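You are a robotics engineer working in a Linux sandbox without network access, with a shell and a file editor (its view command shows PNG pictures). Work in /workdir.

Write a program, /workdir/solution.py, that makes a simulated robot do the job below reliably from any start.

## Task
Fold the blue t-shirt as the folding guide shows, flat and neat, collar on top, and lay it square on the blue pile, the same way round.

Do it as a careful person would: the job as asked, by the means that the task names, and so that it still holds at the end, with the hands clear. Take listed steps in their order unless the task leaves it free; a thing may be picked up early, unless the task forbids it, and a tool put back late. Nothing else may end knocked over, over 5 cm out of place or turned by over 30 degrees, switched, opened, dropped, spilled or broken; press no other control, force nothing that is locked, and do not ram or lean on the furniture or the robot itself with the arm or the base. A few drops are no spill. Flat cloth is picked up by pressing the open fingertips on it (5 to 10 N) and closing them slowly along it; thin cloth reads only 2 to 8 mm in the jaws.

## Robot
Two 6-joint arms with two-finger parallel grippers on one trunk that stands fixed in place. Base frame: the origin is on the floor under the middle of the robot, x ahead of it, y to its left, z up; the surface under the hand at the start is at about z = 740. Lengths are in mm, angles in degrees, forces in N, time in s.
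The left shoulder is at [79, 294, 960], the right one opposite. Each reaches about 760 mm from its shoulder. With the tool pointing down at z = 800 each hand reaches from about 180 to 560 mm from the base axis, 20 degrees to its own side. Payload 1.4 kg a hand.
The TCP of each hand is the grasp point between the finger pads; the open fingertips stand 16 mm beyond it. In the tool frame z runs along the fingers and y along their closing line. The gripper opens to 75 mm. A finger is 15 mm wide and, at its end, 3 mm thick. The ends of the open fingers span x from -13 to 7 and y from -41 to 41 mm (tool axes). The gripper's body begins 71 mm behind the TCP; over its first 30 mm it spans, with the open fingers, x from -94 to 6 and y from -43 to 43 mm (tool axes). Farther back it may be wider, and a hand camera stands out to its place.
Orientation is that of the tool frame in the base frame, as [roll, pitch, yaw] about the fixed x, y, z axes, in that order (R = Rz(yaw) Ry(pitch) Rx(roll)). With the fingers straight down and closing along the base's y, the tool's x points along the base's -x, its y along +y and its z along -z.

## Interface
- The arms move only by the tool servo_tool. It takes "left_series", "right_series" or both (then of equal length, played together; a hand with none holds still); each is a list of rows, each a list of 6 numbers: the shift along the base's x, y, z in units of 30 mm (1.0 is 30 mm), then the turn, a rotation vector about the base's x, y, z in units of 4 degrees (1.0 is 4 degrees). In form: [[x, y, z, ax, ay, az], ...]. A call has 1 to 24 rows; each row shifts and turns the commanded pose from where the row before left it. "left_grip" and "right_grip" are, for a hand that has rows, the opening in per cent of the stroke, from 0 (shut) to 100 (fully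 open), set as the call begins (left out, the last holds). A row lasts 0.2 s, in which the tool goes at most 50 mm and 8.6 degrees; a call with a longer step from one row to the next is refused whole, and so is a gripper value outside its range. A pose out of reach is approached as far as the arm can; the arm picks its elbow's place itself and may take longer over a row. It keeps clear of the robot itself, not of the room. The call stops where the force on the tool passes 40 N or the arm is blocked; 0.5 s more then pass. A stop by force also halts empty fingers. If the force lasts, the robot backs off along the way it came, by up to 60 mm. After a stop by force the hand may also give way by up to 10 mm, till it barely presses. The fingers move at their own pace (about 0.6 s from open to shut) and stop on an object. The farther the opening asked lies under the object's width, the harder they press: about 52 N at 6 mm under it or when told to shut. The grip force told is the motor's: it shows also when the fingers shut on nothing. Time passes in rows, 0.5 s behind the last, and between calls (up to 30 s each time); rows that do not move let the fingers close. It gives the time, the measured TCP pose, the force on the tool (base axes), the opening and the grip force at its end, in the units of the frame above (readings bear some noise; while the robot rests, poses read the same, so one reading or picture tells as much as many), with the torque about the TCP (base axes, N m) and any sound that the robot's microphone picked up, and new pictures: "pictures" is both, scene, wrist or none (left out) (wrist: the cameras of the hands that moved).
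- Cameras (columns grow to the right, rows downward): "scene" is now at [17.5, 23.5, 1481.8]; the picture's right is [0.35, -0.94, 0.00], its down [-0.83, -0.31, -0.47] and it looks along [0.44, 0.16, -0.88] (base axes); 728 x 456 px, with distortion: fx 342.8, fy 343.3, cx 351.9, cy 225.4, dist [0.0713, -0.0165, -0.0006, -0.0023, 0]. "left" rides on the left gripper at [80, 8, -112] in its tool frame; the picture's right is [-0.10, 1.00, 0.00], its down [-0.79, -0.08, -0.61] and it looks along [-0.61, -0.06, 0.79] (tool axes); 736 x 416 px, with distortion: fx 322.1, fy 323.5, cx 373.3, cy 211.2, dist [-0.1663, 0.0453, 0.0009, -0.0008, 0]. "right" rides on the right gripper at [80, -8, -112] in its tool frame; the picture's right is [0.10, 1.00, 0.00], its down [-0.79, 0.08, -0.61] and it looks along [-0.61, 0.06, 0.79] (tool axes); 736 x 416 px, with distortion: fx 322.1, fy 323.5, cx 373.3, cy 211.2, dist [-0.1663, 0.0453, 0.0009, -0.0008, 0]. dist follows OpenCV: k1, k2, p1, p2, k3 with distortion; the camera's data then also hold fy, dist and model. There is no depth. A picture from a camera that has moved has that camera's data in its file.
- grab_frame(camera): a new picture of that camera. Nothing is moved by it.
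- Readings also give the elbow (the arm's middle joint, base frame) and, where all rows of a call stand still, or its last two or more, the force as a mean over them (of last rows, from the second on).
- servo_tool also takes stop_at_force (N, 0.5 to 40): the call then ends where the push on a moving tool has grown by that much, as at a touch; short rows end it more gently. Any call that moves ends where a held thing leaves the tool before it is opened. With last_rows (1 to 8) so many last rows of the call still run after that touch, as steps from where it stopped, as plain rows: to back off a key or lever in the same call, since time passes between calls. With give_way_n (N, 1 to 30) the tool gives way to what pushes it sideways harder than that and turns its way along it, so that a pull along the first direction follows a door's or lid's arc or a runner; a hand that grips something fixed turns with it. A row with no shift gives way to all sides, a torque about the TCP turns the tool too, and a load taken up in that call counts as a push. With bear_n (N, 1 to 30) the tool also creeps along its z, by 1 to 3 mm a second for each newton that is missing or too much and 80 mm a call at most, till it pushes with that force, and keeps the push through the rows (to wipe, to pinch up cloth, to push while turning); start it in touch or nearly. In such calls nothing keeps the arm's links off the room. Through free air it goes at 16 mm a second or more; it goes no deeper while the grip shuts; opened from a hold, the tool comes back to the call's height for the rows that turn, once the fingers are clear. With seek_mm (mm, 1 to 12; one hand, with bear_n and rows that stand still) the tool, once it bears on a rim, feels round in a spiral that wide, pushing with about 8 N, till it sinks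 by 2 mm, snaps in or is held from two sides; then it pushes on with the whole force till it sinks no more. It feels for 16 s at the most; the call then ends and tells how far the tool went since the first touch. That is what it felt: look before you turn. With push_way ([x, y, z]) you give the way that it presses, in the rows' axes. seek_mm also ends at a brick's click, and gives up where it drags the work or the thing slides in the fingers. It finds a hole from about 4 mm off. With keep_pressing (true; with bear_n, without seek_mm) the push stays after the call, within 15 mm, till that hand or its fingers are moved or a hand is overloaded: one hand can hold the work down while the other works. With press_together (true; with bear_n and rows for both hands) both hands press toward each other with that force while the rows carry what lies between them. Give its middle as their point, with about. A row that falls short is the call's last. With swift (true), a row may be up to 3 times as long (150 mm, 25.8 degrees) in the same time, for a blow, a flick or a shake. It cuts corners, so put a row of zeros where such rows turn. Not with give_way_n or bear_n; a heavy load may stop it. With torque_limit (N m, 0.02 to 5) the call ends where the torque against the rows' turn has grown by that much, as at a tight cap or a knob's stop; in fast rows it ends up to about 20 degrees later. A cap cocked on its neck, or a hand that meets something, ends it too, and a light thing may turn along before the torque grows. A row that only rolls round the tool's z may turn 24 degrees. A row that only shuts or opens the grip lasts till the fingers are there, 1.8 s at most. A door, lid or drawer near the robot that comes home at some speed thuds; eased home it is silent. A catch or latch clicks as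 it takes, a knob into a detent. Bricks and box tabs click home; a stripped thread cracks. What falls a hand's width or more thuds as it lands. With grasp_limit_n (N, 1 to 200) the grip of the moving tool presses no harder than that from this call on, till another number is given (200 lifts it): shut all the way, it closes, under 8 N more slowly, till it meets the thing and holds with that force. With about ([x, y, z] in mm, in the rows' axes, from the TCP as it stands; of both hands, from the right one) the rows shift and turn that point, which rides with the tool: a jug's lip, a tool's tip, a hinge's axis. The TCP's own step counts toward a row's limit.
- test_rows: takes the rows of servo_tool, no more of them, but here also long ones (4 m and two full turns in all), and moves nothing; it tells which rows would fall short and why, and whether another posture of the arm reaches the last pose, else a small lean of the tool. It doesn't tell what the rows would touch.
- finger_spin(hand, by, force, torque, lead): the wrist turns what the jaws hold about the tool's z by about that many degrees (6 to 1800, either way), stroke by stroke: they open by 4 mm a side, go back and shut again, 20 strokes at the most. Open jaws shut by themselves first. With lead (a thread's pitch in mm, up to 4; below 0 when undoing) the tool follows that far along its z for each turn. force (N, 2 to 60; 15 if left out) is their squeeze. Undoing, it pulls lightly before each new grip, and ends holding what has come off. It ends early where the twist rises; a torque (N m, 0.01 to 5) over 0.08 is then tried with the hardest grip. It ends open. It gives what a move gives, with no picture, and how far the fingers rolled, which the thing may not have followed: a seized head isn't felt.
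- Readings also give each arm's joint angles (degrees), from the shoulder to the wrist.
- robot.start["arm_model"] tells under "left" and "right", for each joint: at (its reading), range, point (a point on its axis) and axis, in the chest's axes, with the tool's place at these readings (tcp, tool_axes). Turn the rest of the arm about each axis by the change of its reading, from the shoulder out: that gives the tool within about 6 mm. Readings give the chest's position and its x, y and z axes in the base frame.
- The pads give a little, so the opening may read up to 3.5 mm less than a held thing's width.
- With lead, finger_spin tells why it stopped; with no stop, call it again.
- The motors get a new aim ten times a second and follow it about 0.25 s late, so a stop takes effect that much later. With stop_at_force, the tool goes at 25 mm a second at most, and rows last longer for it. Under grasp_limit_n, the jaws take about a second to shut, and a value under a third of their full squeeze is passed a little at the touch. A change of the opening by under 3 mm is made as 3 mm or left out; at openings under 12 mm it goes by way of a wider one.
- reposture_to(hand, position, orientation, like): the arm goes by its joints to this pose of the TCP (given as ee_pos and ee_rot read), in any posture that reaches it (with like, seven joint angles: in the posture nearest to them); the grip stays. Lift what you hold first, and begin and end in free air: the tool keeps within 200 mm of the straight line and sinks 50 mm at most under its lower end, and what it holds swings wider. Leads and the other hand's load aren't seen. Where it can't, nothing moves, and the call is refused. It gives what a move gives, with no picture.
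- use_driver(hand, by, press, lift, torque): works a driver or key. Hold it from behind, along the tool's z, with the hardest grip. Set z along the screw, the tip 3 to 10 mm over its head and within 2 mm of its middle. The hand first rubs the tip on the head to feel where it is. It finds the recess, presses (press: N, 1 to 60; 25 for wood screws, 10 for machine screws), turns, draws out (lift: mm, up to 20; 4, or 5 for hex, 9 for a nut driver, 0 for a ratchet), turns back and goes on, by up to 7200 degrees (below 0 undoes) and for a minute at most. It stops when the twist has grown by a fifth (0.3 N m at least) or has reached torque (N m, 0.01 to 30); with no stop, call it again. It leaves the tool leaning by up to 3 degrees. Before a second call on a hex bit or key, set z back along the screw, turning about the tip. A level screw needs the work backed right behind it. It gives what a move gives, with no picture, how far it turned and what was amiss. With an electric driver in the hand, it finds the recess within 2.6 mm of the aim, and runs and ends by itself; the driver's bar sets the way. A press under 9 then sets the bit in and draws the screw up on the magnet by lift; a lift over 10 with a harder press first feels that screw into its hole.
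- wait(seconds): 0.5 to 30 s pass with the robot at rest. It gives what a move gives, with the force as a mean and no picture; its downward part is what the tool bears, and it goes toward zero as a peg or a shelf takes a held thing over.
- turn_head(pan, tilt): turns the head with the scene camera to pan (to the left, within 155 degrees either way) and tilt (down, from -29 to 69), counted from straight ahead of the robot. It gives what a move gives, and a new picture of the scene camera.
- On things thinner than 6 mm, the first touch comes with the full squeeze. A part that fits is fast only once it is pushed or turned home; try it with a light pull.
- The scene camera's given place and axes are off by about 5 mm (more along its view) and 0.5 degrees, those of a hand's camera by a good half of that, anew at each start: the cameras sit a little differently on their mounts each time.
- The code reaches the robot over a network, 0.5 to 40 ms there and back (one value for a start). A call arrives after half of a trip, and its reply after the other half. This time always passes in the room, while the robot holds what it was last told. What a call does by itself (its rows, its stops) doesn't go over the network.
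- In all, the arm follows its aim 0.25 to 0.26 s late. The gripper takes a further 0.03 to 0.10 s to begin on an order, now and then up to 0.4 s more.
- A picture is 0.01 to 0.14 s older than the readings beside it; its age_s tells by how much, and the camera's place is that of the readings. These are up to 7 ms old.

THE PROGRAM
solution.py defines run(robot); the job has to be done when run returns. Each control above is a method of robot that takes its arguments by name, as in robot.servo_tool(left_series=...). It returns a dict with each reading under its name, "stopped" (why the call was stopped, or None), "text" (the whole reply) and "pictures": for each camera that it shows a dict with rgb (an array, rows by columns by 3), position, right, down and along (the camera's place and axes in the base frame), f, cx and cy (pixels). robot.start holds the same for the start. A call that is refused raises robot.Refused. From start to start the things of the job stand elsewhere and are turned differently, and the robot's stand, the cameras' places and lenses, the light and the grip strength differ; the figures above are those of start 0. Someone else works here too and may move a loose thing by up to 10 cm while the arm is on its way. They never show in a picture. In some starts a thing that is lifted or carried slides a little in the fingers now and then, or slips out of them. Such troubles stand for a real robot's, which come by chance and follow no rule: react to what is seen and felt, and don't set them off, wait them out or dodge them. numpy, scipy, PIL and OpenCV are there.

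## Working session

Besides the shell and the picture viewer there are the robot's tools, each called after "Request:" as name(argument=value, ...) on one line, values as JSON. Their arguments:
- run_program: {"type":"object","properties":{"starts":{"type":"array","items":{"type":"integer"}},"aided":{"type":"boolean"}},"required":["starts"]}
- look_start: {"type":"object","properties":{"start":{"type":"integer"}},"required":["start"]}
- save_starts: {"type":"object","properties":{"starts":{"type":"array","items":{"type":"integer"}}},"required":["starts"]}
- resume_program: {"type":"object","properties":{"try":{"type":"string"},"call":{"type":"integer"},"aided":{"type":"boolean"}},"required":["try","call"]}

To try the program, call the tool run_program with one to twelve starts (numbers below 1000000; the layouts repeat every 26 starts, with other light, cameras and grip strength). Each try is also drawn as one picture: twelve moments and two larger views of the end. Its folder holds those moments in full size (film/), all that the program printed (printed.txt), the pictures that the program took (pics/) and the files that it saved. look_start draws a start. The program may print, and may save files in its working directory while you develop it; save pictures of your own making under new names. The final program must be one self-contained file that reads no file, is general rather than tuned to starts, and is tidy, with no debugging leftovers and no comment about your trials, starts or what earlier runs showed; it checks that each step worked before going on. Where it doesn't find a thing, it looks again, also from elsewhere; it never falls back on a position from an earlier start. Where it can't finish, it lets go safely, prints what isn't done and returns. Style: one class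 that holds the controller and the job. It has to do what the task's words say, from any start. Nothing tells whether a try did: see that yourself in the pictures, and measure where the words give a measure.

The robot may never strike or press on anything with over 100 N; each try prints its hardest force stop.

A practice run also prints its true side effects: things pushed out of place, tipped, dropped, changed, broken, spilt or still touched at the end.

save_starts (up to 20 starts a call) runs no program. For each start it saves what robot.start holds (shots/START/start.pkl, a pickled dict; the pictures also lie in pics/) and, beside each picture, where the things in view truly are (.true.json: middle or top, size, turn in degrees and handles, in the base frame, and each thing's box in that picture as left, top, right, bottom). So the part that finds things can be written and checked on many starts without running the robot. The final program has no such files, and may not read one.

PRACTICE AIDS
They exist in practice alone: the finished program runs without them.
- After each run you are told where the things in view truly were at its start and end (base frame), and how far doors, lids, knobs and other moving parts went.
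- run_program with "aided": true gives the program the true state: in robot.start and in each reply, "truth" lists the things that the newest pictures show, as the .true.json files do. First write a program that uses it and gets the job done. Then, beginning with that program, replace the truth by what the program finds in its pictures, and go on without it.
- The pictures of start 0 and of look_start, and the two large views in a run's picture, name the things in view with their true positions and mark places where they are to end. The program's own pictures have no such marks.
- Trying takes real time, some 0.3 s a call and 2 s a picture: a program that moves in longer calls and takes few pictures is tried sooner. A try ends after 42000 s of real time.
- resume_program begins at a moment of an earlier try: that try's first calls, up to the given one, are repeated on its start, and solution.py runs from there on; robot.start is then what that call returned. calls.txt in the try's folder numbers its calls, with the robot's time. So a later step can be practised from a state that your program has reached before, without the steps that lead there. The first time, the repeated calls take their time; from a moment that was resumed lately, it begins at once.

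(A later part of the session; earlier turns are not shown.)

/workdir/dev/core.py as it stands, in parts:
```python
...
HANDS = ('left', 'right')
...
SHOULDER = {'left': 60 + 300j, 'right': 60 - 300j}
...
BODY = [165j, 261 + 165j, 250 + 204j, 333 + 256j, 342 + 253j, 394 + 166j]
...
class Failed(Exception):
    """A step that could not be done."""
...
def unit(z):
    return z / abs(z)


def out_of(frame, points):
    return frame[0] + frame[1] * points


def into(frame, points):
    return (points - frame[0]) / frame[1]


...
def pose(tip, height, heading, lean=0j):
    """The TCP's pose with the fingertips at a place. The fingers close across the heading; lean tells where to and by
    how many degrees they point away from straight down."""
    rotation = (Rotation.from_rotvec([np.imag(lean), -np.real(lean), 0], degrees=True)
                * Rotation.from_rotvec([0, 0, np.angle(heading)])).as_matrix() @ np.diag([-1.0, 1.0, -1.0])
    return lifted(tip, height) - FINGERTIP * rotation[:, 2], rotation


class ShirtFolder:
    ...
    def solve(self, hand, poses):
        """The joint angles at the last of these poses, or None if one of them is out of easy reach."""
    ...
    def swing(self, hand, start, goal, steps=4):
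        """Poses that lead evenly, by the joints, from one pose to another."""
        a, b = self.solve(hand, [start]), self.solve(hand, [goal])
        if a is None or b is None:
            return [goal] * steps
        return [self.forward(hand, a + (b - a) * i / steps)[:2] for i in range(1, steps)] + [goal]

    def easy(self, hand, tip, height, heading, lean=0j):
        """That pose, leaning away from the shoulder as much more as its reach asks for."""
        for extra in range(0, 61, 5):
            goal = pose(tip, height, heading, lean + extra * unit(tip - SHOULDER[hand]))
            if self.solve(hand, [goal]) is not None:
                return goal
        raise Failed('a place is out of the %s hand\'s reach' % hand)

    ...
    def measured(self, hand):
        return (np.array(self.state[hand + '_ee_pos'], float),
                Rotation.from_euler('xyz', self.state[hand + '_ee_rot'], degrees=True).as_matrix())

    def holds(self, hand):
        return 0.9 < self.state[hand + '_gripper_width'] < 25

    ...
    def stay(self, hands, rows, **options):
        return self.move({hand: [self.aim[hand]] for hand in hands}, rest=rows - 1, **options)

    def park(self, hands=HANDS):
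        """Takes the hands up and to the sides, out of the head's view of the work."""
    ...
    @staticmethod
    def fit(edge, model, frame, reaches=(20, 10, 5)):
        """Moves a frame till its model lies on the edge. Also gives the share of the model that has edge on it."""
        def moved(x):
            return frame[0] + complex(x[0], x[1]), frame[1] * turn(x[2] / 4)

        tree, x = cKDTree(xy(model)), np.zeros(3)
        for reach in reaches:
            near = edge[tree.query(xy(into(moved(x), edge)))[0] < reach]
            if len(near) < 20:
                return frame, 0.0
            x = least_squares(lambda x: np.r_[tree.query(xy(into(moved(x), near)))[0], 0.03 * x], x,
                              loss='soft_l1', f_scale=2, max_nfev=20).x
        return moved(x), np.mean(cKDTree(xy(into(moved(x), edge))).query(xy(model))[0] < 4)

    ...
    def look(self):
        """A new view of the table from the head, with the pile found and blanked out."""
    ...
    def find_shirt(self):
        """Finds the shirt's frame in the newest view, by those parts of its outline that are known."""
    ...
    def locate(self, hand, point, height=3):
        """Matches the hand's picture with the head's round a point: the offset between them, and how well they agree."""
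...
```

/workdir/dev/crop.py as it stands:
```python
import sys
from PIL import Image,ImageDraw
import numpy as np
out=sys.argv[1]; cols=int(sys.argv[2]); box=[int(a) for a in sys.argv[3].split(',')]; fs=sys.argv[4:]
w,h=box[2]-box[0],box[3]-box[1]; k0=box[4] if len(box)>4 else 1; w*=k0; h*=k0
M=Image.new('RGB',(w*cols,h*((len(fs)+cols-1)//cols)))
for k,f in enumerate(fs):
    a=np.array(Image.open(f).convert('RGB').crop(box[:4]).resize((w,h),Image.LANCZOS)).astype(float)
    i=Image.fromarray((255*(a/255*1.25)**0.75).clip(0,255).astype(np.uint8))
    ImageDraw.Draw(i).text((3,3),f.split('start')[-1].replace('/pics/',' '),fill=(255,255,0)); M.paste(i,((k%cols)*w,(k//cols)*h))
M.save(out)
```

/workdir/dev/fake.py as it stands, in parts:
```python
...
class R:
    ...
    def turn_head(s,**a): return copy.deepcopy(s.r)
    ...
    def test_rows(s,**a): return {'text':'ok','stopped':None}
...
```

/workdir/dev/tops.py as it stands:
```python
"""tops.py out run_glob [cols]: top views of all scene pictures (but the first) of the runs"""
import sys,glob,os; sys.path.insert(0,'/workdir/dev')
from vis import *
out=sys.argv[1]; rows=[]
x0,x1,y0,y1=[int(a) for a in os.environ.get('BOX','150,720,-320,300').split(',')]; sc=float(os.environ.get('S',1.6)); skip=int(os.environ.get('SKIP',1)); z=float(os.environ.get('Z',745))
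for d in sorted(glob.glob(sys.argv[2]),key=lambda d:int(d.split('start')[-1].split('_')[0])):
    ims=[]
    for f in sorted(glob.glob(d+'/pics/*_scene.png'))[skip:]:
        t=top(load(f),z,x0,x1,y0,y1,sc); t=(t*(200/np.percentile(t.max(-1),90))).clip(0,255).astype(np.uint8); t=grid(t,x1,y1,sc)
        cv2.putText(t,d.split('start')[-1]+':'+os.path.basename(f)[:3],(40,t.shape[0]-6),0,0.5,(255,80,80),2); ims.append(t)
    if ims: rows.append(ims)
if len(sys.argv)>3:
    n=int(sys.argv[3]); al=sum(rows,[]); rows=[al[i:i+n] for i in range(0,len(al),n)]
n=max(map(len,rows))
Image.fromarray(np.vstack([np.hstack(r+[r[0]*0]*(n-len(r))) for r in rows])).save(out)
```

```bash
cd /workdir/dev; sed -i 's/reaches=(20, 10, 5)/reaches=(20, 12, 8, 5)/' core.py; cat > acts.py <<'E'
    # ---- handling cloth ----

    def pinch(self, grips, opening, thickness=4):
        """Pinches cloth. grips gives each hand's (place as the head sees it, heading, lean).
        Gives the places as the hands have them, or None if the cloth is not there as seen."""
        paths = {}
        for hand, (place, heading, lean) in grips.items():
            above = self.easy(hand, place + self.offset, 110, heading, lean)
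            paths[hand] = (self.swing(hand, self.aim[hand], above)
                           + [pose(place + self.offset, thickness + 24, heading, lean)])
        if not self.move(paths, opening=opening, pictures='wrist'):
            return None
        found = {hand: self.locate(hand, grip[0], thickness) for hand, grip in grips.items()}
        self.note('locate', found)
        if min(match for _, match in found.values()) < 0.75:
            return None
        self.offset = np.mean([offset for offset, _ in found.values()])
        places = {hand: grips[hand][0] + found[hand][0] for hand in grips}
        for hand, (_, heading, lean) in grips.items():
            position, rotation = pose(places[hand], thickness + 10, heading, lean)
            paths[hand] = [(position - (self.measured(hand)[0] - self.aim[hand][0]) * [0.5, 0.5, 1], rotation)]
        press = dict(bear_n=9, push_way=[0, 0, -1])
        if not (self.move(paths, speed=100) and self.stay(grips, 6, **press, pictures=self.pics)
                and self.stay(grips, 1, opening=0, **press, pictures=self.pics)):
            return None
        for hand in grips:
            position, rotation = self.aim[hand]
            self.aim[hand] = np.r_[position[:2], self.measured(hand)[0][2] - 5], rotation
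        return places

    def let_go(self, hands):
        self.stay(hands, 1, opening=30)
        self.park(hands)

    def turn_in(self, hand, edge, normal, goal, goal_normal, bite, opening, arch, back=0):
        """Takes the cloth at an edge and lays that edge over to a goal, like a page. Tells whether it got there."""
        place = edge - normal * (bite - opening / 2)
        heading, last = [1j * n * np.sign((1j * n).real) for n in (normal, goal_normal)]
        for pitch in (-15, -5, 0) if place.real < 290 else (0, 10, 20, 30, 38):
            if self.solve(hand, [pose(place + self.offset, h, heading, pitch * heading) for h in (30, 0)]) is not None:
                break
        else:
            raise Failed('the shirt lies out of the %s hand\'s reach' % hand)
        places = self.pinch({hand: (place, heading, pitch * heading)}, opening)
        if places is None or not self.holds(hand):
            self.let_go([hand])
            return False
        start, end = places[hand], goal - goal_normal * bite + self.offset
        for extra in range(0, 66, 5):
            lean = min(pitch, 0) * last - back * goal_normal + extra * unit(end - SHOULDER[hand])
            path = []
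            for share in np.arange(1, 11) / 10:
                way = 0.35 * (1 - np.cos(np.pi * share)) + 0.3 * share
                height = arch * abs(end - start) / 2 * np.sin(np.pi * share) + 24 * share
                path.append(pose(start + (end - start) * way, height, heading * (last / heading) ** share,
                                 pitch * heading * (1 - share) + lean * share))
            away = pose(end + 15 * goal_normal, 24, last, lean)
            if self.solve(hand, path + [away]) is not None:
                break
        self.note('turn_in', np.round([start, end]), pitch, np.round(lean))
        done = self.move({hand: path}, speed=200, pictures=self.pics)
        self.stay([hand], 1, opening=22)
        if done:
            self.move({hand: [away, self.easy(hand, end + 5 * goal_normal, 80, last, lean)]}, speed=150, pictures=self.pics)
        self.park([hand])
        return done

    def see_shirt(self):
        self.look()
        share = self.find_shirt()
        self.note('shirt', np.round(self.shirt[0]), round(np.angle(self.shirt[1], deg=True), 1), round(share, 2),
                  self.profile(1), self.profile(-1))

    def rim(self, side):
        """The edge of one half of the shirt, in the shirt's frame and mirrored to the left."""
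        points = into(self.shirt, self.scene.edge)
        points = points.real + 1j * side * points.imag
        return points[(points.real > -30) & (points.real < 440) & (points.imag > 40) & (points.imag < 290)]

    def on_shirt(self, side, point):
        return out_of(self.shirt, complex(point.real, side * point.imag))

    def fold_corner(self, side, crease=99):
        hand, outward = HANDS[side < 0], 1j * side
        for bite, opening in ((22, 36), (24, 38), (28, 42), (35, 30), (40, 34)):
            self.turn_in(hand, self.on_shirt(side, 16 + 165j), outward * self.shirt[1],
                         self.on_shirt(side, 16 + 1j * (2 * crease - 165)), -outward * self.shirt[1], bite, opening, 0.8, 10)
            self.halves[side] = None
            self.see_shirt()
            rim = self.rim(side)
            if rim.imag[rim.real < 40].max(initial=0) < 145:
                return
        raise Failed('the hem\'s corner cannot be folded in')

    def fold_sleeve(self, side, crease=104):
        hand, cuff = HANDS[side < 0], unit(BODY[2] - BODY[3])
        for bite, opening in ((16, 28), (18, 30), (24, 38), (35, 30)):
            rim = self.rim(side)
            rim = rim[(rim.real > 170) & (rim.real < 400)]
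            tip = rim[np.argmax(rim.imag + 0.15 * rim.real)]
            gap = abs(rim - tip)
            hem = rim[(gap > 18) & (gap < 80) & (rim.real < tip.real - 0.5 * gap)]
            run = cuff * np.sqrt(unit(np.sum(((hem - hem.mean()) / cuff) ** 2)))
            edge = hem.mean() + run * (((tip - hem.mean()) / run).real + 35)
            goal = np.conj(338 + 256j + 35 * cuff) + 2j * crease
            origin = self.on_shirt(side, 0j)
            self.turn_in(hand, self.on_shirt(side, edge), self.on_shirt(side, -1j * run) - origin,
                         self.on_shirt(side, goal), self.on_shirt(side, np.conj(-1j * cuff)) - origin, bite, opening, 0.9)
            self.see_shirt()
            rim = self.rim(side)
            if np.sum((rim.real > 170) & (rim.imag > 170)) < 15:
                rim = rim[(rim.real > 20) & (rim.real < 400)]
                slope, width = np.polyfit(rim.real, rim.imag, 1)
                self.halves[side] = [1j * width, 420 + 1j * (width + 420 * slope)]
                return
        raise Failed('a sleeve cannot be folded in')

    def begin(self):
        self.park()
        self.robot.turn_head(pan=-8, tilt=62)
        self.see_shirt()

E
cat > devtail.py <<'E'
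import os, time
class Dev(ShirtFolder):
    pics='wrist'
    def __init__(s,robot):
        super().__init__(robot); s.T0=time.time(); s.f=open('log.txt','w'); s.n=0
        s.start=int(os.getcwd().split('start')[-1].split('_')[0]) if 'start' in os.getcwd() else -1; s.v=s.start//26
        class P:
            def __getattr__(_,name):
                def call(**a):
                    r=getattr(robot,name)(**a); s.n+=1
                    if name=='test_rows': s.note('test',r['text'][:600])
                    if name=='grab_frame':
                        s.truth=r.get('truth',[]); t=[x for x in s.truth if x['name']=='blue t-shirt']; s.t=t[0] if t else None
                        s.note(s.n,'look',{k:v for k,v in (s.t or {}).items() if k in('centre','top_z','own_corners','neck','lies_open')})
                    return r
                return call
        s.robot=P()
    def note(s,*a): print(*a,file=s.f,flush=True)
    def profile(s,side):
        r=s.rim(side); return [int(r.imag[abs(r.real-u)<3].max(initial=0)) for u in (10,50,100,150,200,250,300,350,400)]
    def move(s,paths,**k):
        import sys; tag=sys._getframe(1).f_code.co_name
        if tag=='stay': tag=sys._getframe(2).f_code.co_name+'.stay'
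        ok=super().move(paths,**k); r=s.state
        for h in paths:
            p,R=s.measured(h)
            s.note(s.n,tag,h[0],'t',r['time_s'],p,'off',(p-paths[h][-1][0]).round(1),'F',r[h+'_ft_force'],'w',r[h+'_gripper_width'],(r['stopped'] or '')[:90],'real %.0f'%(time.time()-s.T0),r.get('sound') or '')
        for l in r['text'].split('\n'):
            if 'short' in l: s.note('   !',l)
        return ok
E
cat > e5.py <<'E'
def run(robot):
    b=Dev(robot); b.begin()
    b.robot.test_rows(left_series=[[0,-5,0,0,0,0],[-3,-5,-6,0,0,0],[20,0,0,0,0,0]])
    for side in (1,-1): b.fold_corner(side); b.fold_sleeve(side)
    b.note(b.halves)
E
cat > mk.sh <<'E'
cd /workdir/dev; cat core.py acts.py devtail.py "$@" > ../solution.py
E
sh mk.sh e5.py; python3 fake.py 11 /workdir/runs/007_start11/pics/003_scene.png 2>&1 | tail; cat /tmp/f_start11/log.txt | cut -c1-200 | head -30
```

```text
Traceback (most recent call last):
  File "/workdir/dev/fake.py", line 30, in <module>
    r=R(); ns['run'](r); print('time',r.r['time_s'])
           ~~~~~~~~~^^^
  File "solution.py", line 500, in run
    for side in (1,-1): b.fold_corner(side); b.fold_sleeve(side)
                        ~~~~~~~~~~~~~^^^^^^
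  File "solution.py", line 437, in fold_corner
    raise Failed('the hem\'s corner cannot be folded in')
Failed: the hem's corner cannot be folded in
1 park l t 3.9000000000000004 [260. 470. 950.] off [0. 0. 0.] F [-0.7, -0.2, 0.4] w 75.0  real 0 
1 park r t 3.9000000000000004 [ 200. -600.  950.] off [0. 0. 0.] F [-1.3, 0.1, -0.6] w 75.0  real 0 
3 look {'neck': [520, 20, 742]}
shirt (248+43j) -0.6 1.0 [164, 164, 165, 164, 164, 205, 236, 241, 156] [164, 163, 164, 164, 163, 205, 237, 246, 158]
test ok
5 pinch l t 6.4 [269.3 204.1 783.5] off [-0.  0.  0.] F [-0.7, -0.2, 0.4] w 36.0  real 0 
locate {'left': (np.complex128(6+9j), np.float64(0.9303888908254564))}
6 pinch l t 7.1000000000000005 [275.3 213.1 769.5] off [-0.1  0.1  0.1] F [-0.7, -0.2, 0.4] w 36.0  real 0 
7 pinch.stay l t 8.8 [275.3 213.1 769.5] off [-0.1  0.1  0.1] F [-0.7, -0.2, 0.4] w 36.0  real 0 
8 pinch.stay l t 9.5 [275.3 213.1 769.5] off [-0.1  0.1  0.1] F [-0.7, -0.2, 0.4] w 2.5  real 0 
turn_in [271.+213.j 270.+107.j] -15 (-15+10j)
9 turn_in l t 12.0 [274.1 104.4 784.2] off [-0.1  0.1  5. ] F [-0.7, -0.2, 0.4] w 2.5  real 0 
10 turn_in.stay l t 12.7 [274.1 104.4 784.2] off [-0.1  0.1  5. ] F [-0.7, -0.2, 0.4] w 22.0  real 0 
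11 turn_in l t 13.799999999999999 [274.   99.4 840.2] off [-0.2  0.1  5. ] F [-0.7, -0.2, 0.4] w 22.0  real 0 
12 park l t 17.099999999999998 [259.8 470.1 955. ] off [-0.2  0.1  5. ] F [-0.7, -0.2, 0.4] w 22.0  real 0 
13 look {'neck': [520, 20, 742]}
shirt (248+45j) -0.8 1.0 [163, 163, 164, 163, 164, 205, 237, 241, 153] [165, 164, 165, 165, 164, 205, 238, 246, 158]
14 pinch l t 19.599999999999998 [276.1 213.3 788.5] off [-0.2  0.1  5. ] F [-0.7, -0.2, 0.4] w 38.0  real 0 
locate {'left': (np.complex128(6+10j), np.float64(0.9492062298186572))}
15 pinch l t 20.299999999999997 [276.2 214.3 769.5] off [-0.1  0.1  5.1] F [-0.7, -0.2, 0.4] w 38.0  real 0 
16 pinch.stay l t 21.999999999999996 [276.2 214.3 769.5] off [-0.1  0.1  5.1] F [-0.7, -0.2, 0.4] w 38.0  real 0 
17 pinch.stay l t 22.699999999999996 [276.2 214.3 769.5] off [-0.1  0.1  5.1] F [-0.7, -0.2, 0.4] w 2.5  real 0 
turn_in [272.+214.j 271.+111.j] -15 (-15+10j)
18 turn_in l t 25.199999999999996 [274.7 108.6 784.2] off [-0.1  0.1  5. ] F [-0.7, -0.2, 0.4] w 2.5  real 0 
19 turn_in.stay l t 25.899999999999995 [274.7 108.6 784.2] off [-0.1  0.1  5. ] F [-0.7, -0.2, 0.4] w 22.0  real 0 
20 turn_in l t 26.999999999999996 [274.6 103.6 840.2] off [-0.2  0.1  5. ] F [-0.7, -0.2, 0.4] w 22.0  real 0 
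21 park l t 30.099999999999998 [259.8 470.1 955. ] off [-0.2  0.1  5. ] F [-0.7, -0.2, 0.4] w 22.0  real 0 
22 look {'neck': [520, 20, 742]}
shirt (248+44j) -0.7 1.0 [163, 163, 164, 163, 164, 205, 237, 241, 153] [165, 164, 165, 164, 164, 205, 237, 246, 158]
23 pinch l t 32.599999999999994 [275.8 212.1 788.5] off [-0.2  0.1  5. ] F [-0.7, -0.2, 0.4] w 42.0  real 1 
```

```bash
cd /workdir/dev; cat > /tmp/e.py <<'E'
def run(robot):
    b=Dev(robot); b.halves[1]=None; b.begin(); b.fold_sleeve(1)
E
sh mk.sh /tmp/e.py; python3 fake.py 24 /workdir/runs/006_start102/pics/014_scene.png 2>&1 | tail -3; cat /tmp/f_start24/log.txt | cut -c1-200 | head -14; sh mk.sh e5.py
```

```text
  File "solution.py", line 460, in fold_sleeve
    raise Failed('a sleeve cannot be folded in')
Failed: a sleeve cannot be folded in
1 park l t 3.1 [260. 470. 950.] off [0. 0. 0.] F [0.2, -0.5, -0.3] w 75.0  real 0 
1 park r t 3.1 [ 200. -600.  950.] off [0. 0. 0.] F [-0.7, -0.2, 0.1] w 75.0  real 0 
3 look {'neck': [520, 20, 742]}
shirt (220-4j) -2.2 0.96 [81, 84, 85, 87, 99, 183, 215, 169, 114] [166, 166, 165, 165, 164, 204, 237, 241, 152]
4 pinch l t 6.0 [492.3 181.5 784. ] off [-0. -0.  0.] F [0.2, -0.5, -0.3] w 28.0  real 0 
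locate {'left': (np.complex128(-8+24j), np.float64(0.7274626111477391))}
5 let_go.stay l t 6.7 [492.3 181.5 784. ] off [-0. -0.  0.] F [0.2, -0.5, -0.3] w 30.0  real 0 
6 park l t 9.8 [260. 470. 950.] off [0. 0. 0.] F [0.2, -0.5, -0.3] w 30.0  real 0 
7 look {'neck': [520, 20, 742]}
shirt (220-4j) -2.2 0.96 [81, 84, 85, 87, 99, 183, 215, 169, 114] [166, 166, 165, 165, 164, 204, 237, 241, 152]
8 pinch l t 12.700000000000001 [493.  180.8 784. ] off [-0. -0.  0.] F [0.2, -0.5, -0.3] w 30.0  real 0 
locate {'left': (np.complex128(-8+24j), np.float64(0.7318220400989475))}
9 let_go.stay l t 13.4 [493.  180.8 784. ] off [-0. -0.  0.] F [0.2, -0.5, -0.3] w 30.0  real 0 
10 park l t 16.5 [260. 470. 950.] off [0. 0. 0.] F [0.2, -0.5, -0.3] w 30.0  real 0 
```

Request:
run_program(starts=[11,37,24,2], aided=true)

```text
start 11: the program ran to its end; ended at 92 s after 54 calls; force stops 0; side effects: none; picture: runs/009_start11/film.png
truly, at the start (base frame, mm): blue t-shirt middle [480.0, 39.0, 742.0], its own corners (two of the hem, then the upper outer ends) [[244.0, -123.0, 742.0], [252.0, 210.0, 742.0], [600.0, 289.0, 743.0], [589.0, -216.0, 743.0]], the middle of its top edge [682.0, 34.0, 742.0], 100% lying open; folded blue t-shirt middle [410.0, -320.0, 792.0], turned -84.0 degrees; folded blue t-shirt middle [416.0, -321.0, 771.0], turned -83.0 degrees; folded blue t-shirt middle [421.0, -316.0, 750.0], turned -85.0 degrees
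truly, at the end (base frame, mm): blue t-shirt middle [436.0, 48.0, 747.0], its own corners (two of the hem, then the upper outer ends) [[236.0, 51.0, 753.0], [230.0, 106.0, 757.0], [537.0, -1.0, 746.0], [528.0, 42.0, 770.0]], the middle of its top edge [637.0, 35.0, 742.0], 57% lying open; folded blue t-shirt middle [410.0, -320.0, 792.0], turned -84.0 degrees; folded blue t-shirt middle [416.0, -321.0, 771.0], turned -83.0 degrees; folded blue t-shirt middle [421.0, -316.0, 750.0], turned -85.0 degrees

start 37: the program ran to its end; ended at 82 s after 47 calls; force stops 0; side effects: none; picture: runs/009_start37/film.png
truly, at the start (base frame, mm): blue t-shirt middle [480.0, 39.0, 742.0], its own corners (two of the hem, then the upper outer ends) [[244.0, -123.0, 742.0], [252.0, 210.0, 742.0], [600.0, 289.0, 743.0], [589.0, -216.0, 743.0]], the middle of its top edge [682.0, 34.0, 742.0], 100% lying open; folded blue t-shirt middle [410.0, -320.0, 792.0], turned -84.0 degrees; folded blue t-shirt middle [416.0, -321.0, 771.0], turned -83.0 degrees; folded blue t-shirt middle [421.0, -316.0, 750.0], turned -85.0 degrees
truly, at the end (base frame, mm): blue t-shirt middle [446.0, 33.0, 747.0], its own corners (two of the hem, then the upper outer ends) [[236.0, -7.0, 749.0], [230.0, 61.0, 754.0], [550.0, 1.0, 753.0], [552.0, 45.0, 773.0]], the middle of its top edge [646.0, 35.0, 742.0], 58% lying open; folded blue t-shirt middle [410.0, -320.0, 792.0], turned -84.0 degrees; folded blue t-shirt middle [416.0, -321.0, 771.0], turned -83.0 degrees; folded blue t-shirt middle [421.0, -316.0, 750.0], turned -85.0 degrees

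start 24: the program ran to its end; ended at 65 s after 40 calls; force stops 0; side effects: none; picture: runs/009_start24/film.png
truly, at the start (base frame, mm): blue t-shirt middle [454.0, -22.0, 742.0], its own corners (two of the hem, then the upper outer ends) [[218.0, -183.0, 742.0], [227.0, 150.0, 742.0], [573.0, 227.0, 742.0], [563.0, -277.0, 743.0]], the middle of its top edge [657.0, -27.0, 742.0], 100% lying open; folded blue t-shirt middle [338.0, -425.0, 792.0], turned -98.0 degrees; folded blue t-shirt middle [340.0, -433.0, 771.0], turned -97.0 degrees; folded blue t-shirt middle [346.0, -430.0, 750.0], turned -100.0 degrees; folding guide middle [756.0, -175.0, 873.0], turned -95.0 degrees
truly, at the end (base frame, mm): blue t-shirt middle [448.0, -26.0, 747.0], its own corners (two of the hem, then the upper outer ends) [[237.0, -44.0, 749.0], [225.0, 10.0, 755.0], [545.0, -84.0, 749.0], [555.0, 11.0, 757.0]], the middle of its top edge [654.0, -27.0, 742.0], 55% lying open; folded blue t-shirt middle [338.0, -425.0, 792.0], turned -98.0 degrees; folded blue t-shirt middle [340.0, -433.0, 771.0], turned -97.0 degrees; folded blue t-shirt middle [346.0, -430.0, 750.0], turned -100.0 degrees

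start 2: the program crashed; ended at 49 s after 27 calls; force stops 0; side effects: none; picture: runs/009_start2/film.png
truly, at the start (base frame, mm): blue t-shirt middle [412.0, -55.0, 742.0], its own corners (two of the hem, then the upper outer ends) [[192.0, -237.0, 742.0], [169.0, 95.0, 742.0], [509.0, 204.0, 743.0], [543.0, -299.0, 743.0]], the middle of its top edge [614.0, -42.0, 742.0], 100% lying open; folded blue t-shirt middle [481.0, -470.0, 792.0], turned -91.0 degrees; folded blue t-shirt middle [484.0, -478.0, 771.0], turned -90.0 degrees; folded blue t-shirt middle [490.0, -474.0, 750.0], turned -93.0 degrees
truly, at the end (base frame, mm): blue t-shirt middle [403.0, -48.0, 742.0], its own corners (two of the hem, then the upper outer ends) [[178.0, -222.0, 742.0], [168.0, 107.0, 742.0], [506.0, 208.0, 742.0], [527.0, -295.0, 742.0]], the middle of its top edge [605.0, -40.0, 742.0], 100% lying open; folded blue t-shirt middle [481.0, -470.0, 792.0], turned -91.0 degrees; folded blue t-shirt middle [484.0, -478.0, 771.0], turned -90.0 degrees; folded blue t-shirt middle [490.0, -474.0, 750.0], turned -93.0 degrees
Traceback (most recent call last):
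  File "solution.py", line 500, in run
    for side in (1,-1): b.fold_corner(side); b.fold_sleeve(side)
                        ~~~~~~~~~~~~~^^^^^^
  File "solution.py", line 437, in fold_corner
    raise Failed('the hem\'s corner cannot be folded in')
<run_path>.Failed: the hem's corner cannot be folded in
```

```bash
cd /workdir; for s in 11 37 24 2; do echo == $s; grep -E "^shirt|turn_in \[|locate|!|test|top_z|pinch.stay|force|left the" runs/009_start$s/log.txt | sed 's/np.complex128//g; s/np.float64//g; s/.own_corners.*//' | cut -c1-230; done; SKIP=2 S=2 BOX=150,720,-330,330 python3 dev/tops.py /tmp/a.png 'runs/009_start[13]*' 5
```

```text
== 11
3 look {'centre': [480.0, 39.0, 742.0], 'top_z': 748.0, 
shirt (248+43j) -0.6 1.0 [164, 164, 165, 164, 164, 205, 236, 242, 154] [164, 163, 163, 164, 163, 205, 237, 246, 158]
test left hand would fall short: row 2, 3 (row 2: the arm would meet the robot's body; short by 57.0 mm and 0.0 degrees; no clear posture reaches the last pose from here)
locate {'left': ((3+5j), (0.9436147284769123))}
7 pinch.stay l t 10.4 [271.  208.2 757.1] off [ -1.   -0.6 -12. ] F [4.0, -1.3, 13.3] w 35.9  real 50 
8 pinch.stay l t 11.9 [267.2 205.8 757.5] off [ -4.8  -3.  -11.6] F [1.7, -0.2, 13.9] w 0.0  real 93 
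11 look {'centre': [467.0, 52.0, 742.0], 'top_z': 747.0, 
shirt (236+64j) -2.3 1.0 [162, 162, 161, 162, 162, 206, 237, 237, 149] [164, 164, 165, 165, 164, 206, 237, 245, 156]
locate {'left': ((3+6j), (0.9510291991693024))}
14 pinch.stay l t 20.9 [263.9 228.7 757.1] off [ -0.6   0.3 -13.2] F [3.3, -0.6, 14.7] w 37.9  real 169 
15 pinch.stay l t 22.2 [260.3 226.5 757.5] off [ -4.2  -1.9 -12.8] F [1.5, -0.8, 13.5] w 1.4  real 193 
turn_in [261.+229.j 257.+126.j] -15 (-15+11j)
20 look {'centre': [456.0, 57.0, 743.0], 'top_z': 766.0, 
shirt (227+83j) -4.5 1.0 [99, 104, 112, 121, 128, 190, 235, 202, 136] [165, 165, 165, 164, 165, 206, 237, 243, 157]
locate {'left': ((6+2j), (0.9323282620908345))}
23 pinch.stay l t 34.7 [533.4 279.9 755. ] off [  0.4  -0.3 -13.9] F [0.3, 2.4, 8.7] w 28.1  real 335 
24 pinch.stay l t 35.7 [537.2 275.5 754.7] off [  4.2  -4.7 -14.2] F [4.0, 0.5, 11.9] w 1.9  real 357 
turn_in [533.+280.j 547. +45.j] 0 (18-9j)
29 look {'centre': [454.0, 37.0, 744.0], 'top_z': 769.0, 
shirt (226+83j) -4.2 0.98 [97, 102, 107, 104, 102, 101, 99, 98, 95] [164, 164, 165, 164, 165, 205, 237, 246, 157]
locate {'right': ((-7+12j), (0.9255275064218856))}
32 pinch.stay r t 51.2 [223.9 -66.9 758.2] off [ -3.6   0.4 -10.5] F [1.9, -1.4, 9.8] w 35.9  real 489 
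33 pinch.stay r t 52.4 [222.9 -65.6 757. ] off [ -4.6   1.7 -11.7] F [1.6, 0.5, 11.2] w 0.0  real 506 
36 look {'centre': [444.0, 32.0, 744.0], 'top_z': 768.0, 
shirt (215+75j) -3.5 0.9 [94, 99, 104, 103, 101, 103, 100, 97, 96] [164, 163, 164, 164, 164, 206, 237, 245, 159]
locate {'right': ((-7+12j), (0.9086259707857063))}
39 pinch.stay r t 64.3 [214.4 -73.4 758.4] off [ -4.1   0.6 -10.6] F [2.8, -0.2, 8.7] w 37.9  real 582 
40 pinch.stay r t 65.4 [213.6 -72.8 757.3] off [ -4.9   1.2 -11.7] F [3.0, 0.2, 11.6] w 2.2  real 611 
turn_in [214.-74.j 220.+29.j] -15 (-16-9j)
45 look {'centre': [434.0, 33.0, 746.0], 'top_z': 769.0, 
shirt (205+63j) -2.1 0.9 [95, 99, 104, 103, 102, 102, 100, 98, 96] [81, 86, 93, 109, 127, 195, 237, 205, 135]
locate {'right': ((-1+4j), (0.9217167947202763))}
48 pinch.stay r t 80.9 [ 480.8 -163.3  757.5] off [ -1.6   2.8 -12.6] F [-2.5, -0.9, 9.5] w 28.0  real 731 
49 pinch.stay r t 81.8 [ 484.4 -160.2  757.2] off [  2.    5.9 -12.9] F [3.5, 0.9, 11.2] w 1.8  real 750 
turn_in [482.-166.j 521. +71.j] 0 (19+16j)
54 look {'centre': [436.0, 48.0, 747.0], 'top_z': 784.0, 
shirt (206+63j) -3.3 0.88 [95, 100, 105, 103, 101, 101, 100, 98, 96] [80, 85, 93, 99, 101, 99, 98, 101, 94]
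== 37
3 look {'centre': [480.0, 39.0, 742.0], 'top_z': 748.0, 
shirt (242+44j) -1.2 1.0 [164, 163, 164, 164, 163, 203, 234, 241, 151] [163, 163, 164, 163, 163, 204, 236, 241, 154]
test left hand would fall short: row 2, 3 (row 2: the arm would meet the robot's body; short by 57.0 mm and 0.0 degrees; no clear posture reaches the last pose from here)
locate {'left': ((4+2j), (0.9404776507302739))}
7 pinch.stay l t 10.4 [267.7 205.  756.9] off [ -2.   -0.4 -12. ] F [4.6, 0.7, 13.9] w 36.0  real 50 
8 pinch.stay l t 11.4 [264.  201.5 757.5] off [ -5.7  -3.9 -11.4] F [1.7, -0.8, 9.6] w 1.9  real 76 
turn_in [266.+206.j 263.+100.j] -15 (-15+10j)
13 look {'centre': [468.0, 39.0, 744.0], 'top_z': 767.0, 
shirt (233+58j) -2.4 1.0 [92, 98, 102, 106, 111, 183, 229, 190, 129] [165, 165, 164, 165, 165, 206, 237, 244, 155]
locate {'left': ((9+1j), (0.9247982616592679))}
16 pinch.stay l t 25.1 [526.8 256.8 754.8] off [ -3.3   2.4 -12. ] F [0.0, 1.6, 8.2] w 27.9  real 199 
17 pinch.stay l t 26.0 [530.  253.1 754.9] off [ -0.1  -1.3 -11.9] F [3.5, 0.3, 10.1] w 2.2  real 218 
turn_in [529.+255.j 558. +30.j] 0 (22-12j)
22 look {'centre': [468.0, 22.0, 744.0], 'top_z': 766.0, 
shirt (233+58j) -2.1 0.87 [91, 97, 101, 101, 101, 100, 100, 101, 99] [165, 165, 164, 165, 165, 205, 236, 244, 150]
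locate {'right': ((-3+15j), (0.9189825046460501))}
25 pinch.stay r t 41.4 [239.6 -89.6 757.1] off [ -4.9  -1.4 -12. ] F [1.5, -1.7, 10.5] w 36.0  real 370 
26 pinch.stay r t 42.7 [237.8 -87.6 756.1] off [ -6.7   0.6 -13. ] F [2.3, 0.8, 9.8] w 0.0  real 401 
29 look {'centre': [457.0, 16.0, 744.0], 'top_z': 765.0, 
shirt (220+44j) -0.4 0.89 [88, 95, 98, 100, 102, 102, 101, 101, 100] [160, 161, 160, 162, 163, 205, 237, 238, 153]
locate {'right': ((-3+14j), (0.9521563094982525))}
32 pinch.stay r t 54.1 [ 232.1 -102.8  757. ] off [ -3.4  -1.  -11.8] F [1.8, -1.9, 8.7] w 37.8  real 473 
33 pinch.stay r t 55.4 [ 230.8 -101.8  756.1] off [ -4.7   0.  -12.7] F [1.2, 0.4, 11.4] w 1.6  real 493 
turn_in [232.-103.j 233.  +0.j] -15 (-15-10j)
38 look {'centre': [446.0, 13.0, 745.0], 'top_z': 768.0, 
shirt (211+30j) 1.2 0.72 [88, 95, 98, 100, 101, 101, 100, 101, 98] [103, 107, 114, 121, 128, 193, 238, 201, 129]
locate {'right': ((8+9j), (0.918810783832685))}
41 pinch.stay r t 70.7 [ 505.5 -172.6  757.6] off [ -0.    0.3 -12.3] F [2.4, -0.7, 9.4] w 27.6  real 603 
42 pinch.stay r t 71.8 [ 509.1 -168.7  756.9] off [  3.6   4.2 -13. ] F [3.2, -0.1, 9.9] w 1.9  real 625 
turn_in [506.-174.j 535. +62.j] 0 (24+18j)
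47 look {'centre': [446.0, 33.0, 747.0], 'top_z': 780.0, 
shirt (211+30j) 1.0 0.68 [88, 95, 98, 100, 101, 102, 101, 100, 98] [96, 96, 97, 97, 99, 98, 99, 103, 98]
== 24
3 look {'centre': [454.0, -22.0, 742.0], 'top_z': 750.0, 
shirt (225-14j) -1.9 0.98 [165, 165, 165, 165, 165, 205, 238, 247, 158] [166, 165, 166, 166, 166, 207, 237, 248, 157]
test left hand would fall short: row 2, 3 (row 2: the arm would meet the robot's body; short by 56.0 mm and 0.0 degrees; no clear posture reaches the last pose from here)
locate {'left': ((-8+5j), (0.9415758074687062))}
7 pinch.stay l t 9.4 [241.1 150.2 761.2] off [-2.   0.  -7.4] F [3.2, 0.0, 9.7] w 36.0  real 55 
8 pinch.stay l t 10.4 [239.2 145.8 761.8] off [-3.9 -4.4 -6.8] F [0.0, -0.9, 8.6] w 2.2  real 79 
turn_in [239.+151.j 235. +45.j] -15 (-15+11j)
13 look {'centre': [449.0, -26.0, 744.0], 'top_z': 768.0, 
shirt (226-1j) -3.5 0.96 [92, 91, 91, 96, 109, 191, 227, 180, 121] [166, 165, 165, 165, 163, 205, 237, 241, 157]
locate {'left': ((-11-2j), (0.9275737034828927))}
16 pinch.stay l t 24.0 [494.7 186.7 754.4] off [ -0.6   0.3 -12.8] F [-3.9, 2.1, 10.6] w 28.0  real 219 
17 pinch.stay l t 24.9 [500.8 181.3 754.6] off [  5.5  -5.1 -12.6] F [1.9, 0.9, 10.8] w 2.0  real 242 
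turn_in [496.+186.j 530. -38.j] 0 (20-15j)
22 look {'centre': [450.0, -46.0, 744.0], 'top_z': 763.0, 
shirt (225-1j) -3.4 0.97 [92, 91, 91, 91, 92, 91, 88, 85, 87] [166, 165, 165, 165, 163, 205, 237, 243, 157]
locate {'right': ((-3+2j), (0.8768740331923126))}
25 pinch.stay r t 39.7 [ 229.3 -159.4  755.9] off [ -3.5   1.7 -13.8] F [1.5, -1.9, 11.9] w 36.0  real 380 
26 pinch.stay r t 40.6 [ 228.3 -155.9  756. ] off [ -4.5   5.2 -13.7] F [0.6, 0.2, 9.6] w 2.0  real 396 
turn_in [229.-161.j 235. -55.j] -15 (-16-9j)
31 look {'centre': [446.0, -45.0, 746.0], 'top_z': 768.0, 
shirt (223-15j) -1.7 0.96 [91, 92, 92, 92, 92, 90, 87, 86, 86] [93, 93, 98, 102, 116, 191, 231, 188, 125]
locate {'right': ((-1+2j), (0.9377604076424788))}
34 pinch.stay r t 55.2 [ 491.3 -230.5  754. ] off [  0.2   1.9 -14.7] F [-2.6, -1.3, 10.6] w 28.0  real 508 
35 pinch.stay r t 56.1 [ 494.9 -228.1  754.4] off [  3.8   4.3 -14.3] F [-1.3, 0.0, 9.2] w 2.2  real 532 
turn_in [492.-232.j 539.  -7.j] 0 (17+10j)
40 look {'centre': [448.0, -26.0, 747.0], 'top_z': 775.0, 
shirt (223-15j) -1.7 0.95 [91, 92, 92, 92, 92, 90, 87, 84, 86] [91, 95, 99, 102, 101, 99, 96, 95, 86]
== 2
3 look {'centre': [412.0, -55.0, 742.0], 'top_z': 749.0, 
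shirt (186-69j) 4.2 0.8 [0, 163, 164, 163, 164, 204, 235, 243, 158] [164, 164, 163, 164, 163, 205, 235, 243, 155]
test left hand would fall short: row 2, 3 (row 2: the arm would meet the robot's body; short by 57.0 mm and 0.0 degrees; no clear posture reaches the last pose from here)
locate {'left': ((-15-3j), (0.9112888709689032))}
7 pinch.stay l t 10.7 [175.7  90.  760.1] off [ -2.9  -0.6 -10.6] F [2.5, 2.0, 12.0] w 36.0  real 61 
8 pinch.stay l t 12.1 [175.8  88.5 759.7] off [ -2.8  -2.1 -11. ] F [2.3, 0.5, 12.8] w 0.0  real 100 
11 look {'centre': [403.0, -48.0, 742.0], 'top_z': 748.0, 
shirt (177-52j) 2.4 0.76 [0, 158, 159, 159, 160, 202, 235, 237, 154] [163, 165, 164, 165, 164, 205, 237, 244, 156]
locate {'left': ((-15-2j), (0.4918911743164063))}
15 look {'centre': [403.0, -48.0, 742.0], 'top_z': 748.0, 
shirt (177-52j) 2.4 0.76 [0, 158, 159, 159, 160, 202, 235, 238, 154] [163, 165, 165, 165, 165, 205, 237, 243, 157]
locate {'left': ((-15-2j), (0.6648624267578125))}
19 look {'centre': [403.0, -48.0, 742.0], 'top_z': 748.0, 
shirt (177-52j) 2.4 0.76 [0, 158, 158, 159, 160, 202, 235, 238, 154] [163, 165, 165, 165, 164, 203, 237, 243, 157]
locate {'left': ((-15-2j), (0.2930374755859375))}
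23 look {'centre': [403.0, -48.0, 742.0], 'top_z': 748.0, 
shirt (176-52j) 2.4 0.76 [0, 158, 159, 159, 160, 202, 235, 237, 154] [163, 165, 164, 165, 165, 204, 237, 242, 156]
locate {'left': ((-15-2j), (0.40505276489257813))}
27 look {'centre': [403.0, -48.0, 742.0], 'top_z': 748.0, 
shirt (177-52j) 2.4 0.76 [0, 158, 159, 159, 160, 202, 235, 237, 154] [163, 165, 164, 165, 164, 203, 237, 243, 155]
```

View /tmp/a.png

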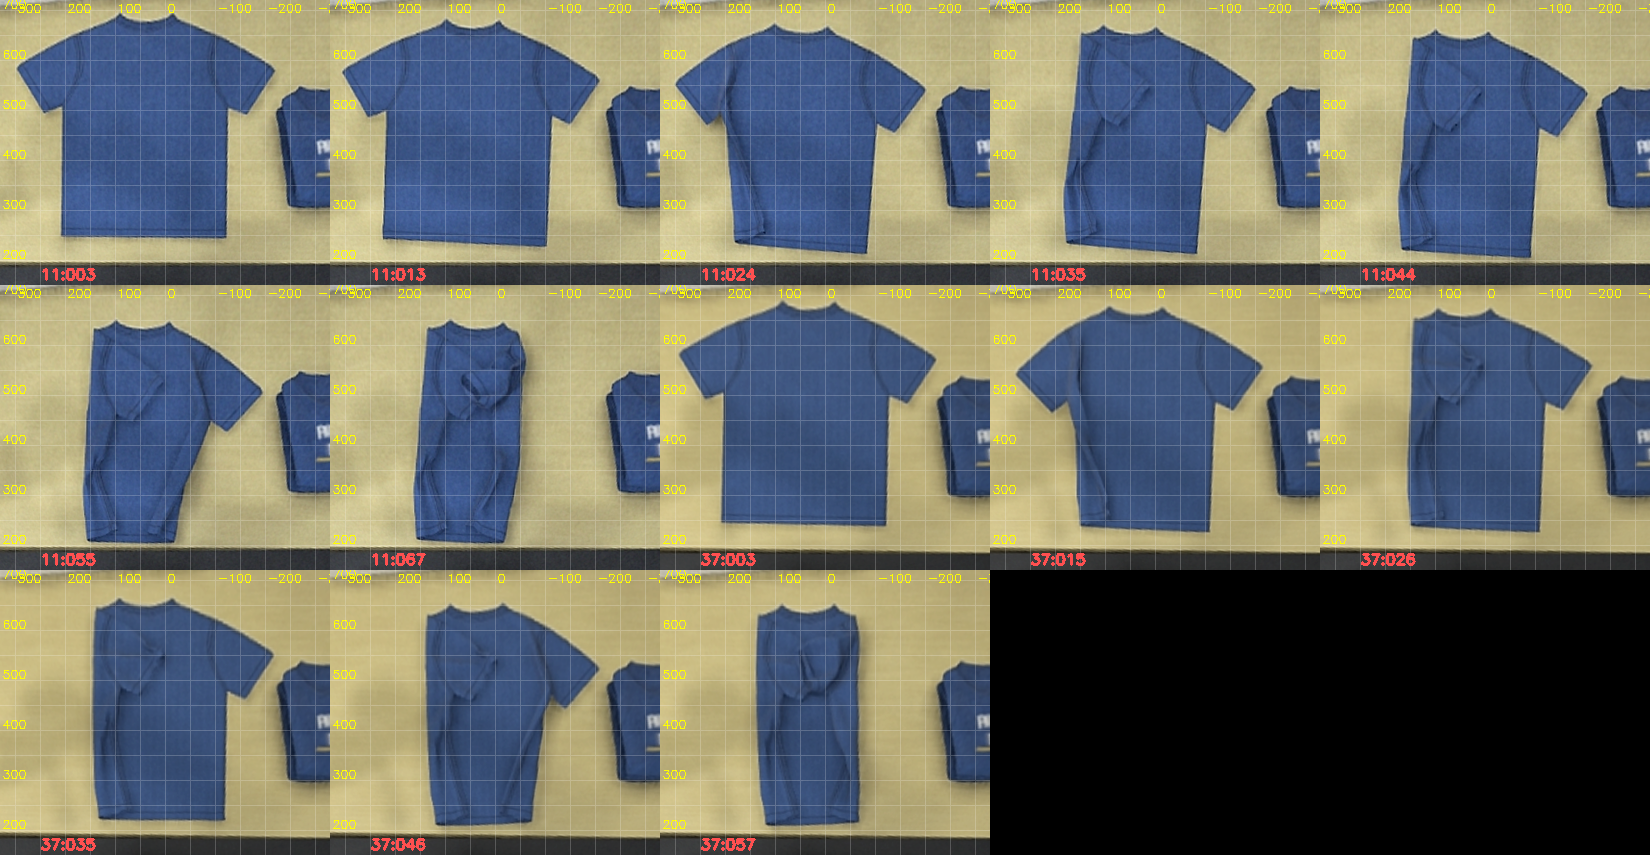

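```bash
cd /workdir; grep -h -E "slow" runs/008_*/log.txt | cut -c1-150 | head -8; grep -h -B3 "slow l" runs/008_start167/log.txt | cut -c1-150 | head -8; ls runs/009_start2/pics/*.png | xargs -n1 basename | tr '\n' ' '; python3 dev/crop.py /tmp/a.png 2 0,0,736,416,1 runs/009_start2/pics/003_scene.png $(ls runs/009_start2/pics/*_left.png | sed -n '2,5p') $(ls runs/009_start11/pics/*_right.png | tail -1)
```

```text
19 slow l t 35.2 [279.9 208.4 754.5] off [ -0.3  -0.4 -13.1] [0.  0.1 0.1] F [0.1, 1.2, 9.1] w 0.5  real 900 
19 slow r t 35.2 [265.2 -98.8 758.2] off [-1.8  2.9 -8.9] [ 1.   0.7 -0.2] F [-0.5, -0.4, 7.3] w 2.9  real 900 
13 slow l t 22.4 [353.4 194.8 756.7] off [ -1.1  -4.4 -11.7] [-1.3  0.3  0.1] F [-0.9, -0.5, 8.1] w 3.5  real 495 
13 slow r t 22.4 [347.3 -95.1 757. ] off [ -1.1   4.5 -12.3] [ 1.4  0.1 -0. ] F [3.1, 2.9, 10.5] w 3.8  real 495 
7 slow l t 15.5 [447.7 192.3 755.7] off [ -1.2  -5.6 -10.6] [-2.2  0.4  0.2] F [-2.4, -1.6, 9.7] w 3.6  real 277 
7 slow r t 15.5 [ 442.2 -105.3  757. ] off [-0.1  4.4 -9.4] [ 1.6  0.1 -0.1] F [2.8, 1.8, 9.2] w 4.0  real 277 
7 slow l t 15.1 [439.6 188.3 756.4] off [ -0.9  -6.8 -10.3] [-1.5  0.4  0.3] F [1.0, -2.8, 9.4] w 6.4  real 305 
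7 slow r t 15.1 [ 434.5 -104.6  756.7] off [  1.    6.  -11.1] [ 1.3  0.2 -0.2] F [2.8, 3.8, 8.2] w 4.2  real 305 
5 near r t 10.0 [ 442.1 -110.9  768.1] off [-0.2 -1.2  1.7] [0.1 0.1 0. ] F [1.0, -0.5, 0.7] w 36.0  real 20 
6 bear l t 11.7 [448.1 198.7 755.5] off [ -0.8   0.8 -10.8] [-0.4  0.  -0.3] F [-0.1, 0.5, 9.0] w 36.0  real 77 
6 bear r t 11.7 [ 442.2 -110.2  757.1] off [-0.1 -0.5 -9.3] [0.1 0.1 0. ] F [0.4, -1.0, 7.4] w 36.0  real 77 
7 slow l t 15.5 [447.7 192.3 755.7] off [ -1.2  -5.6 -10.6] [-2.2  0.4  0.2] F [-2.4, -1.6, 9.7] w 3.6  real 277 
000_left.png 000_right.png 000_scene.png 002_scene.png 003_scene.png 005_left.png 007_left.png 009_left.png 013_scene.png 014_left.png 018_scene.png 019_left.png 023_scene.png 024_left.png 028_scene.png 029_left.png 033_scene.png 
```

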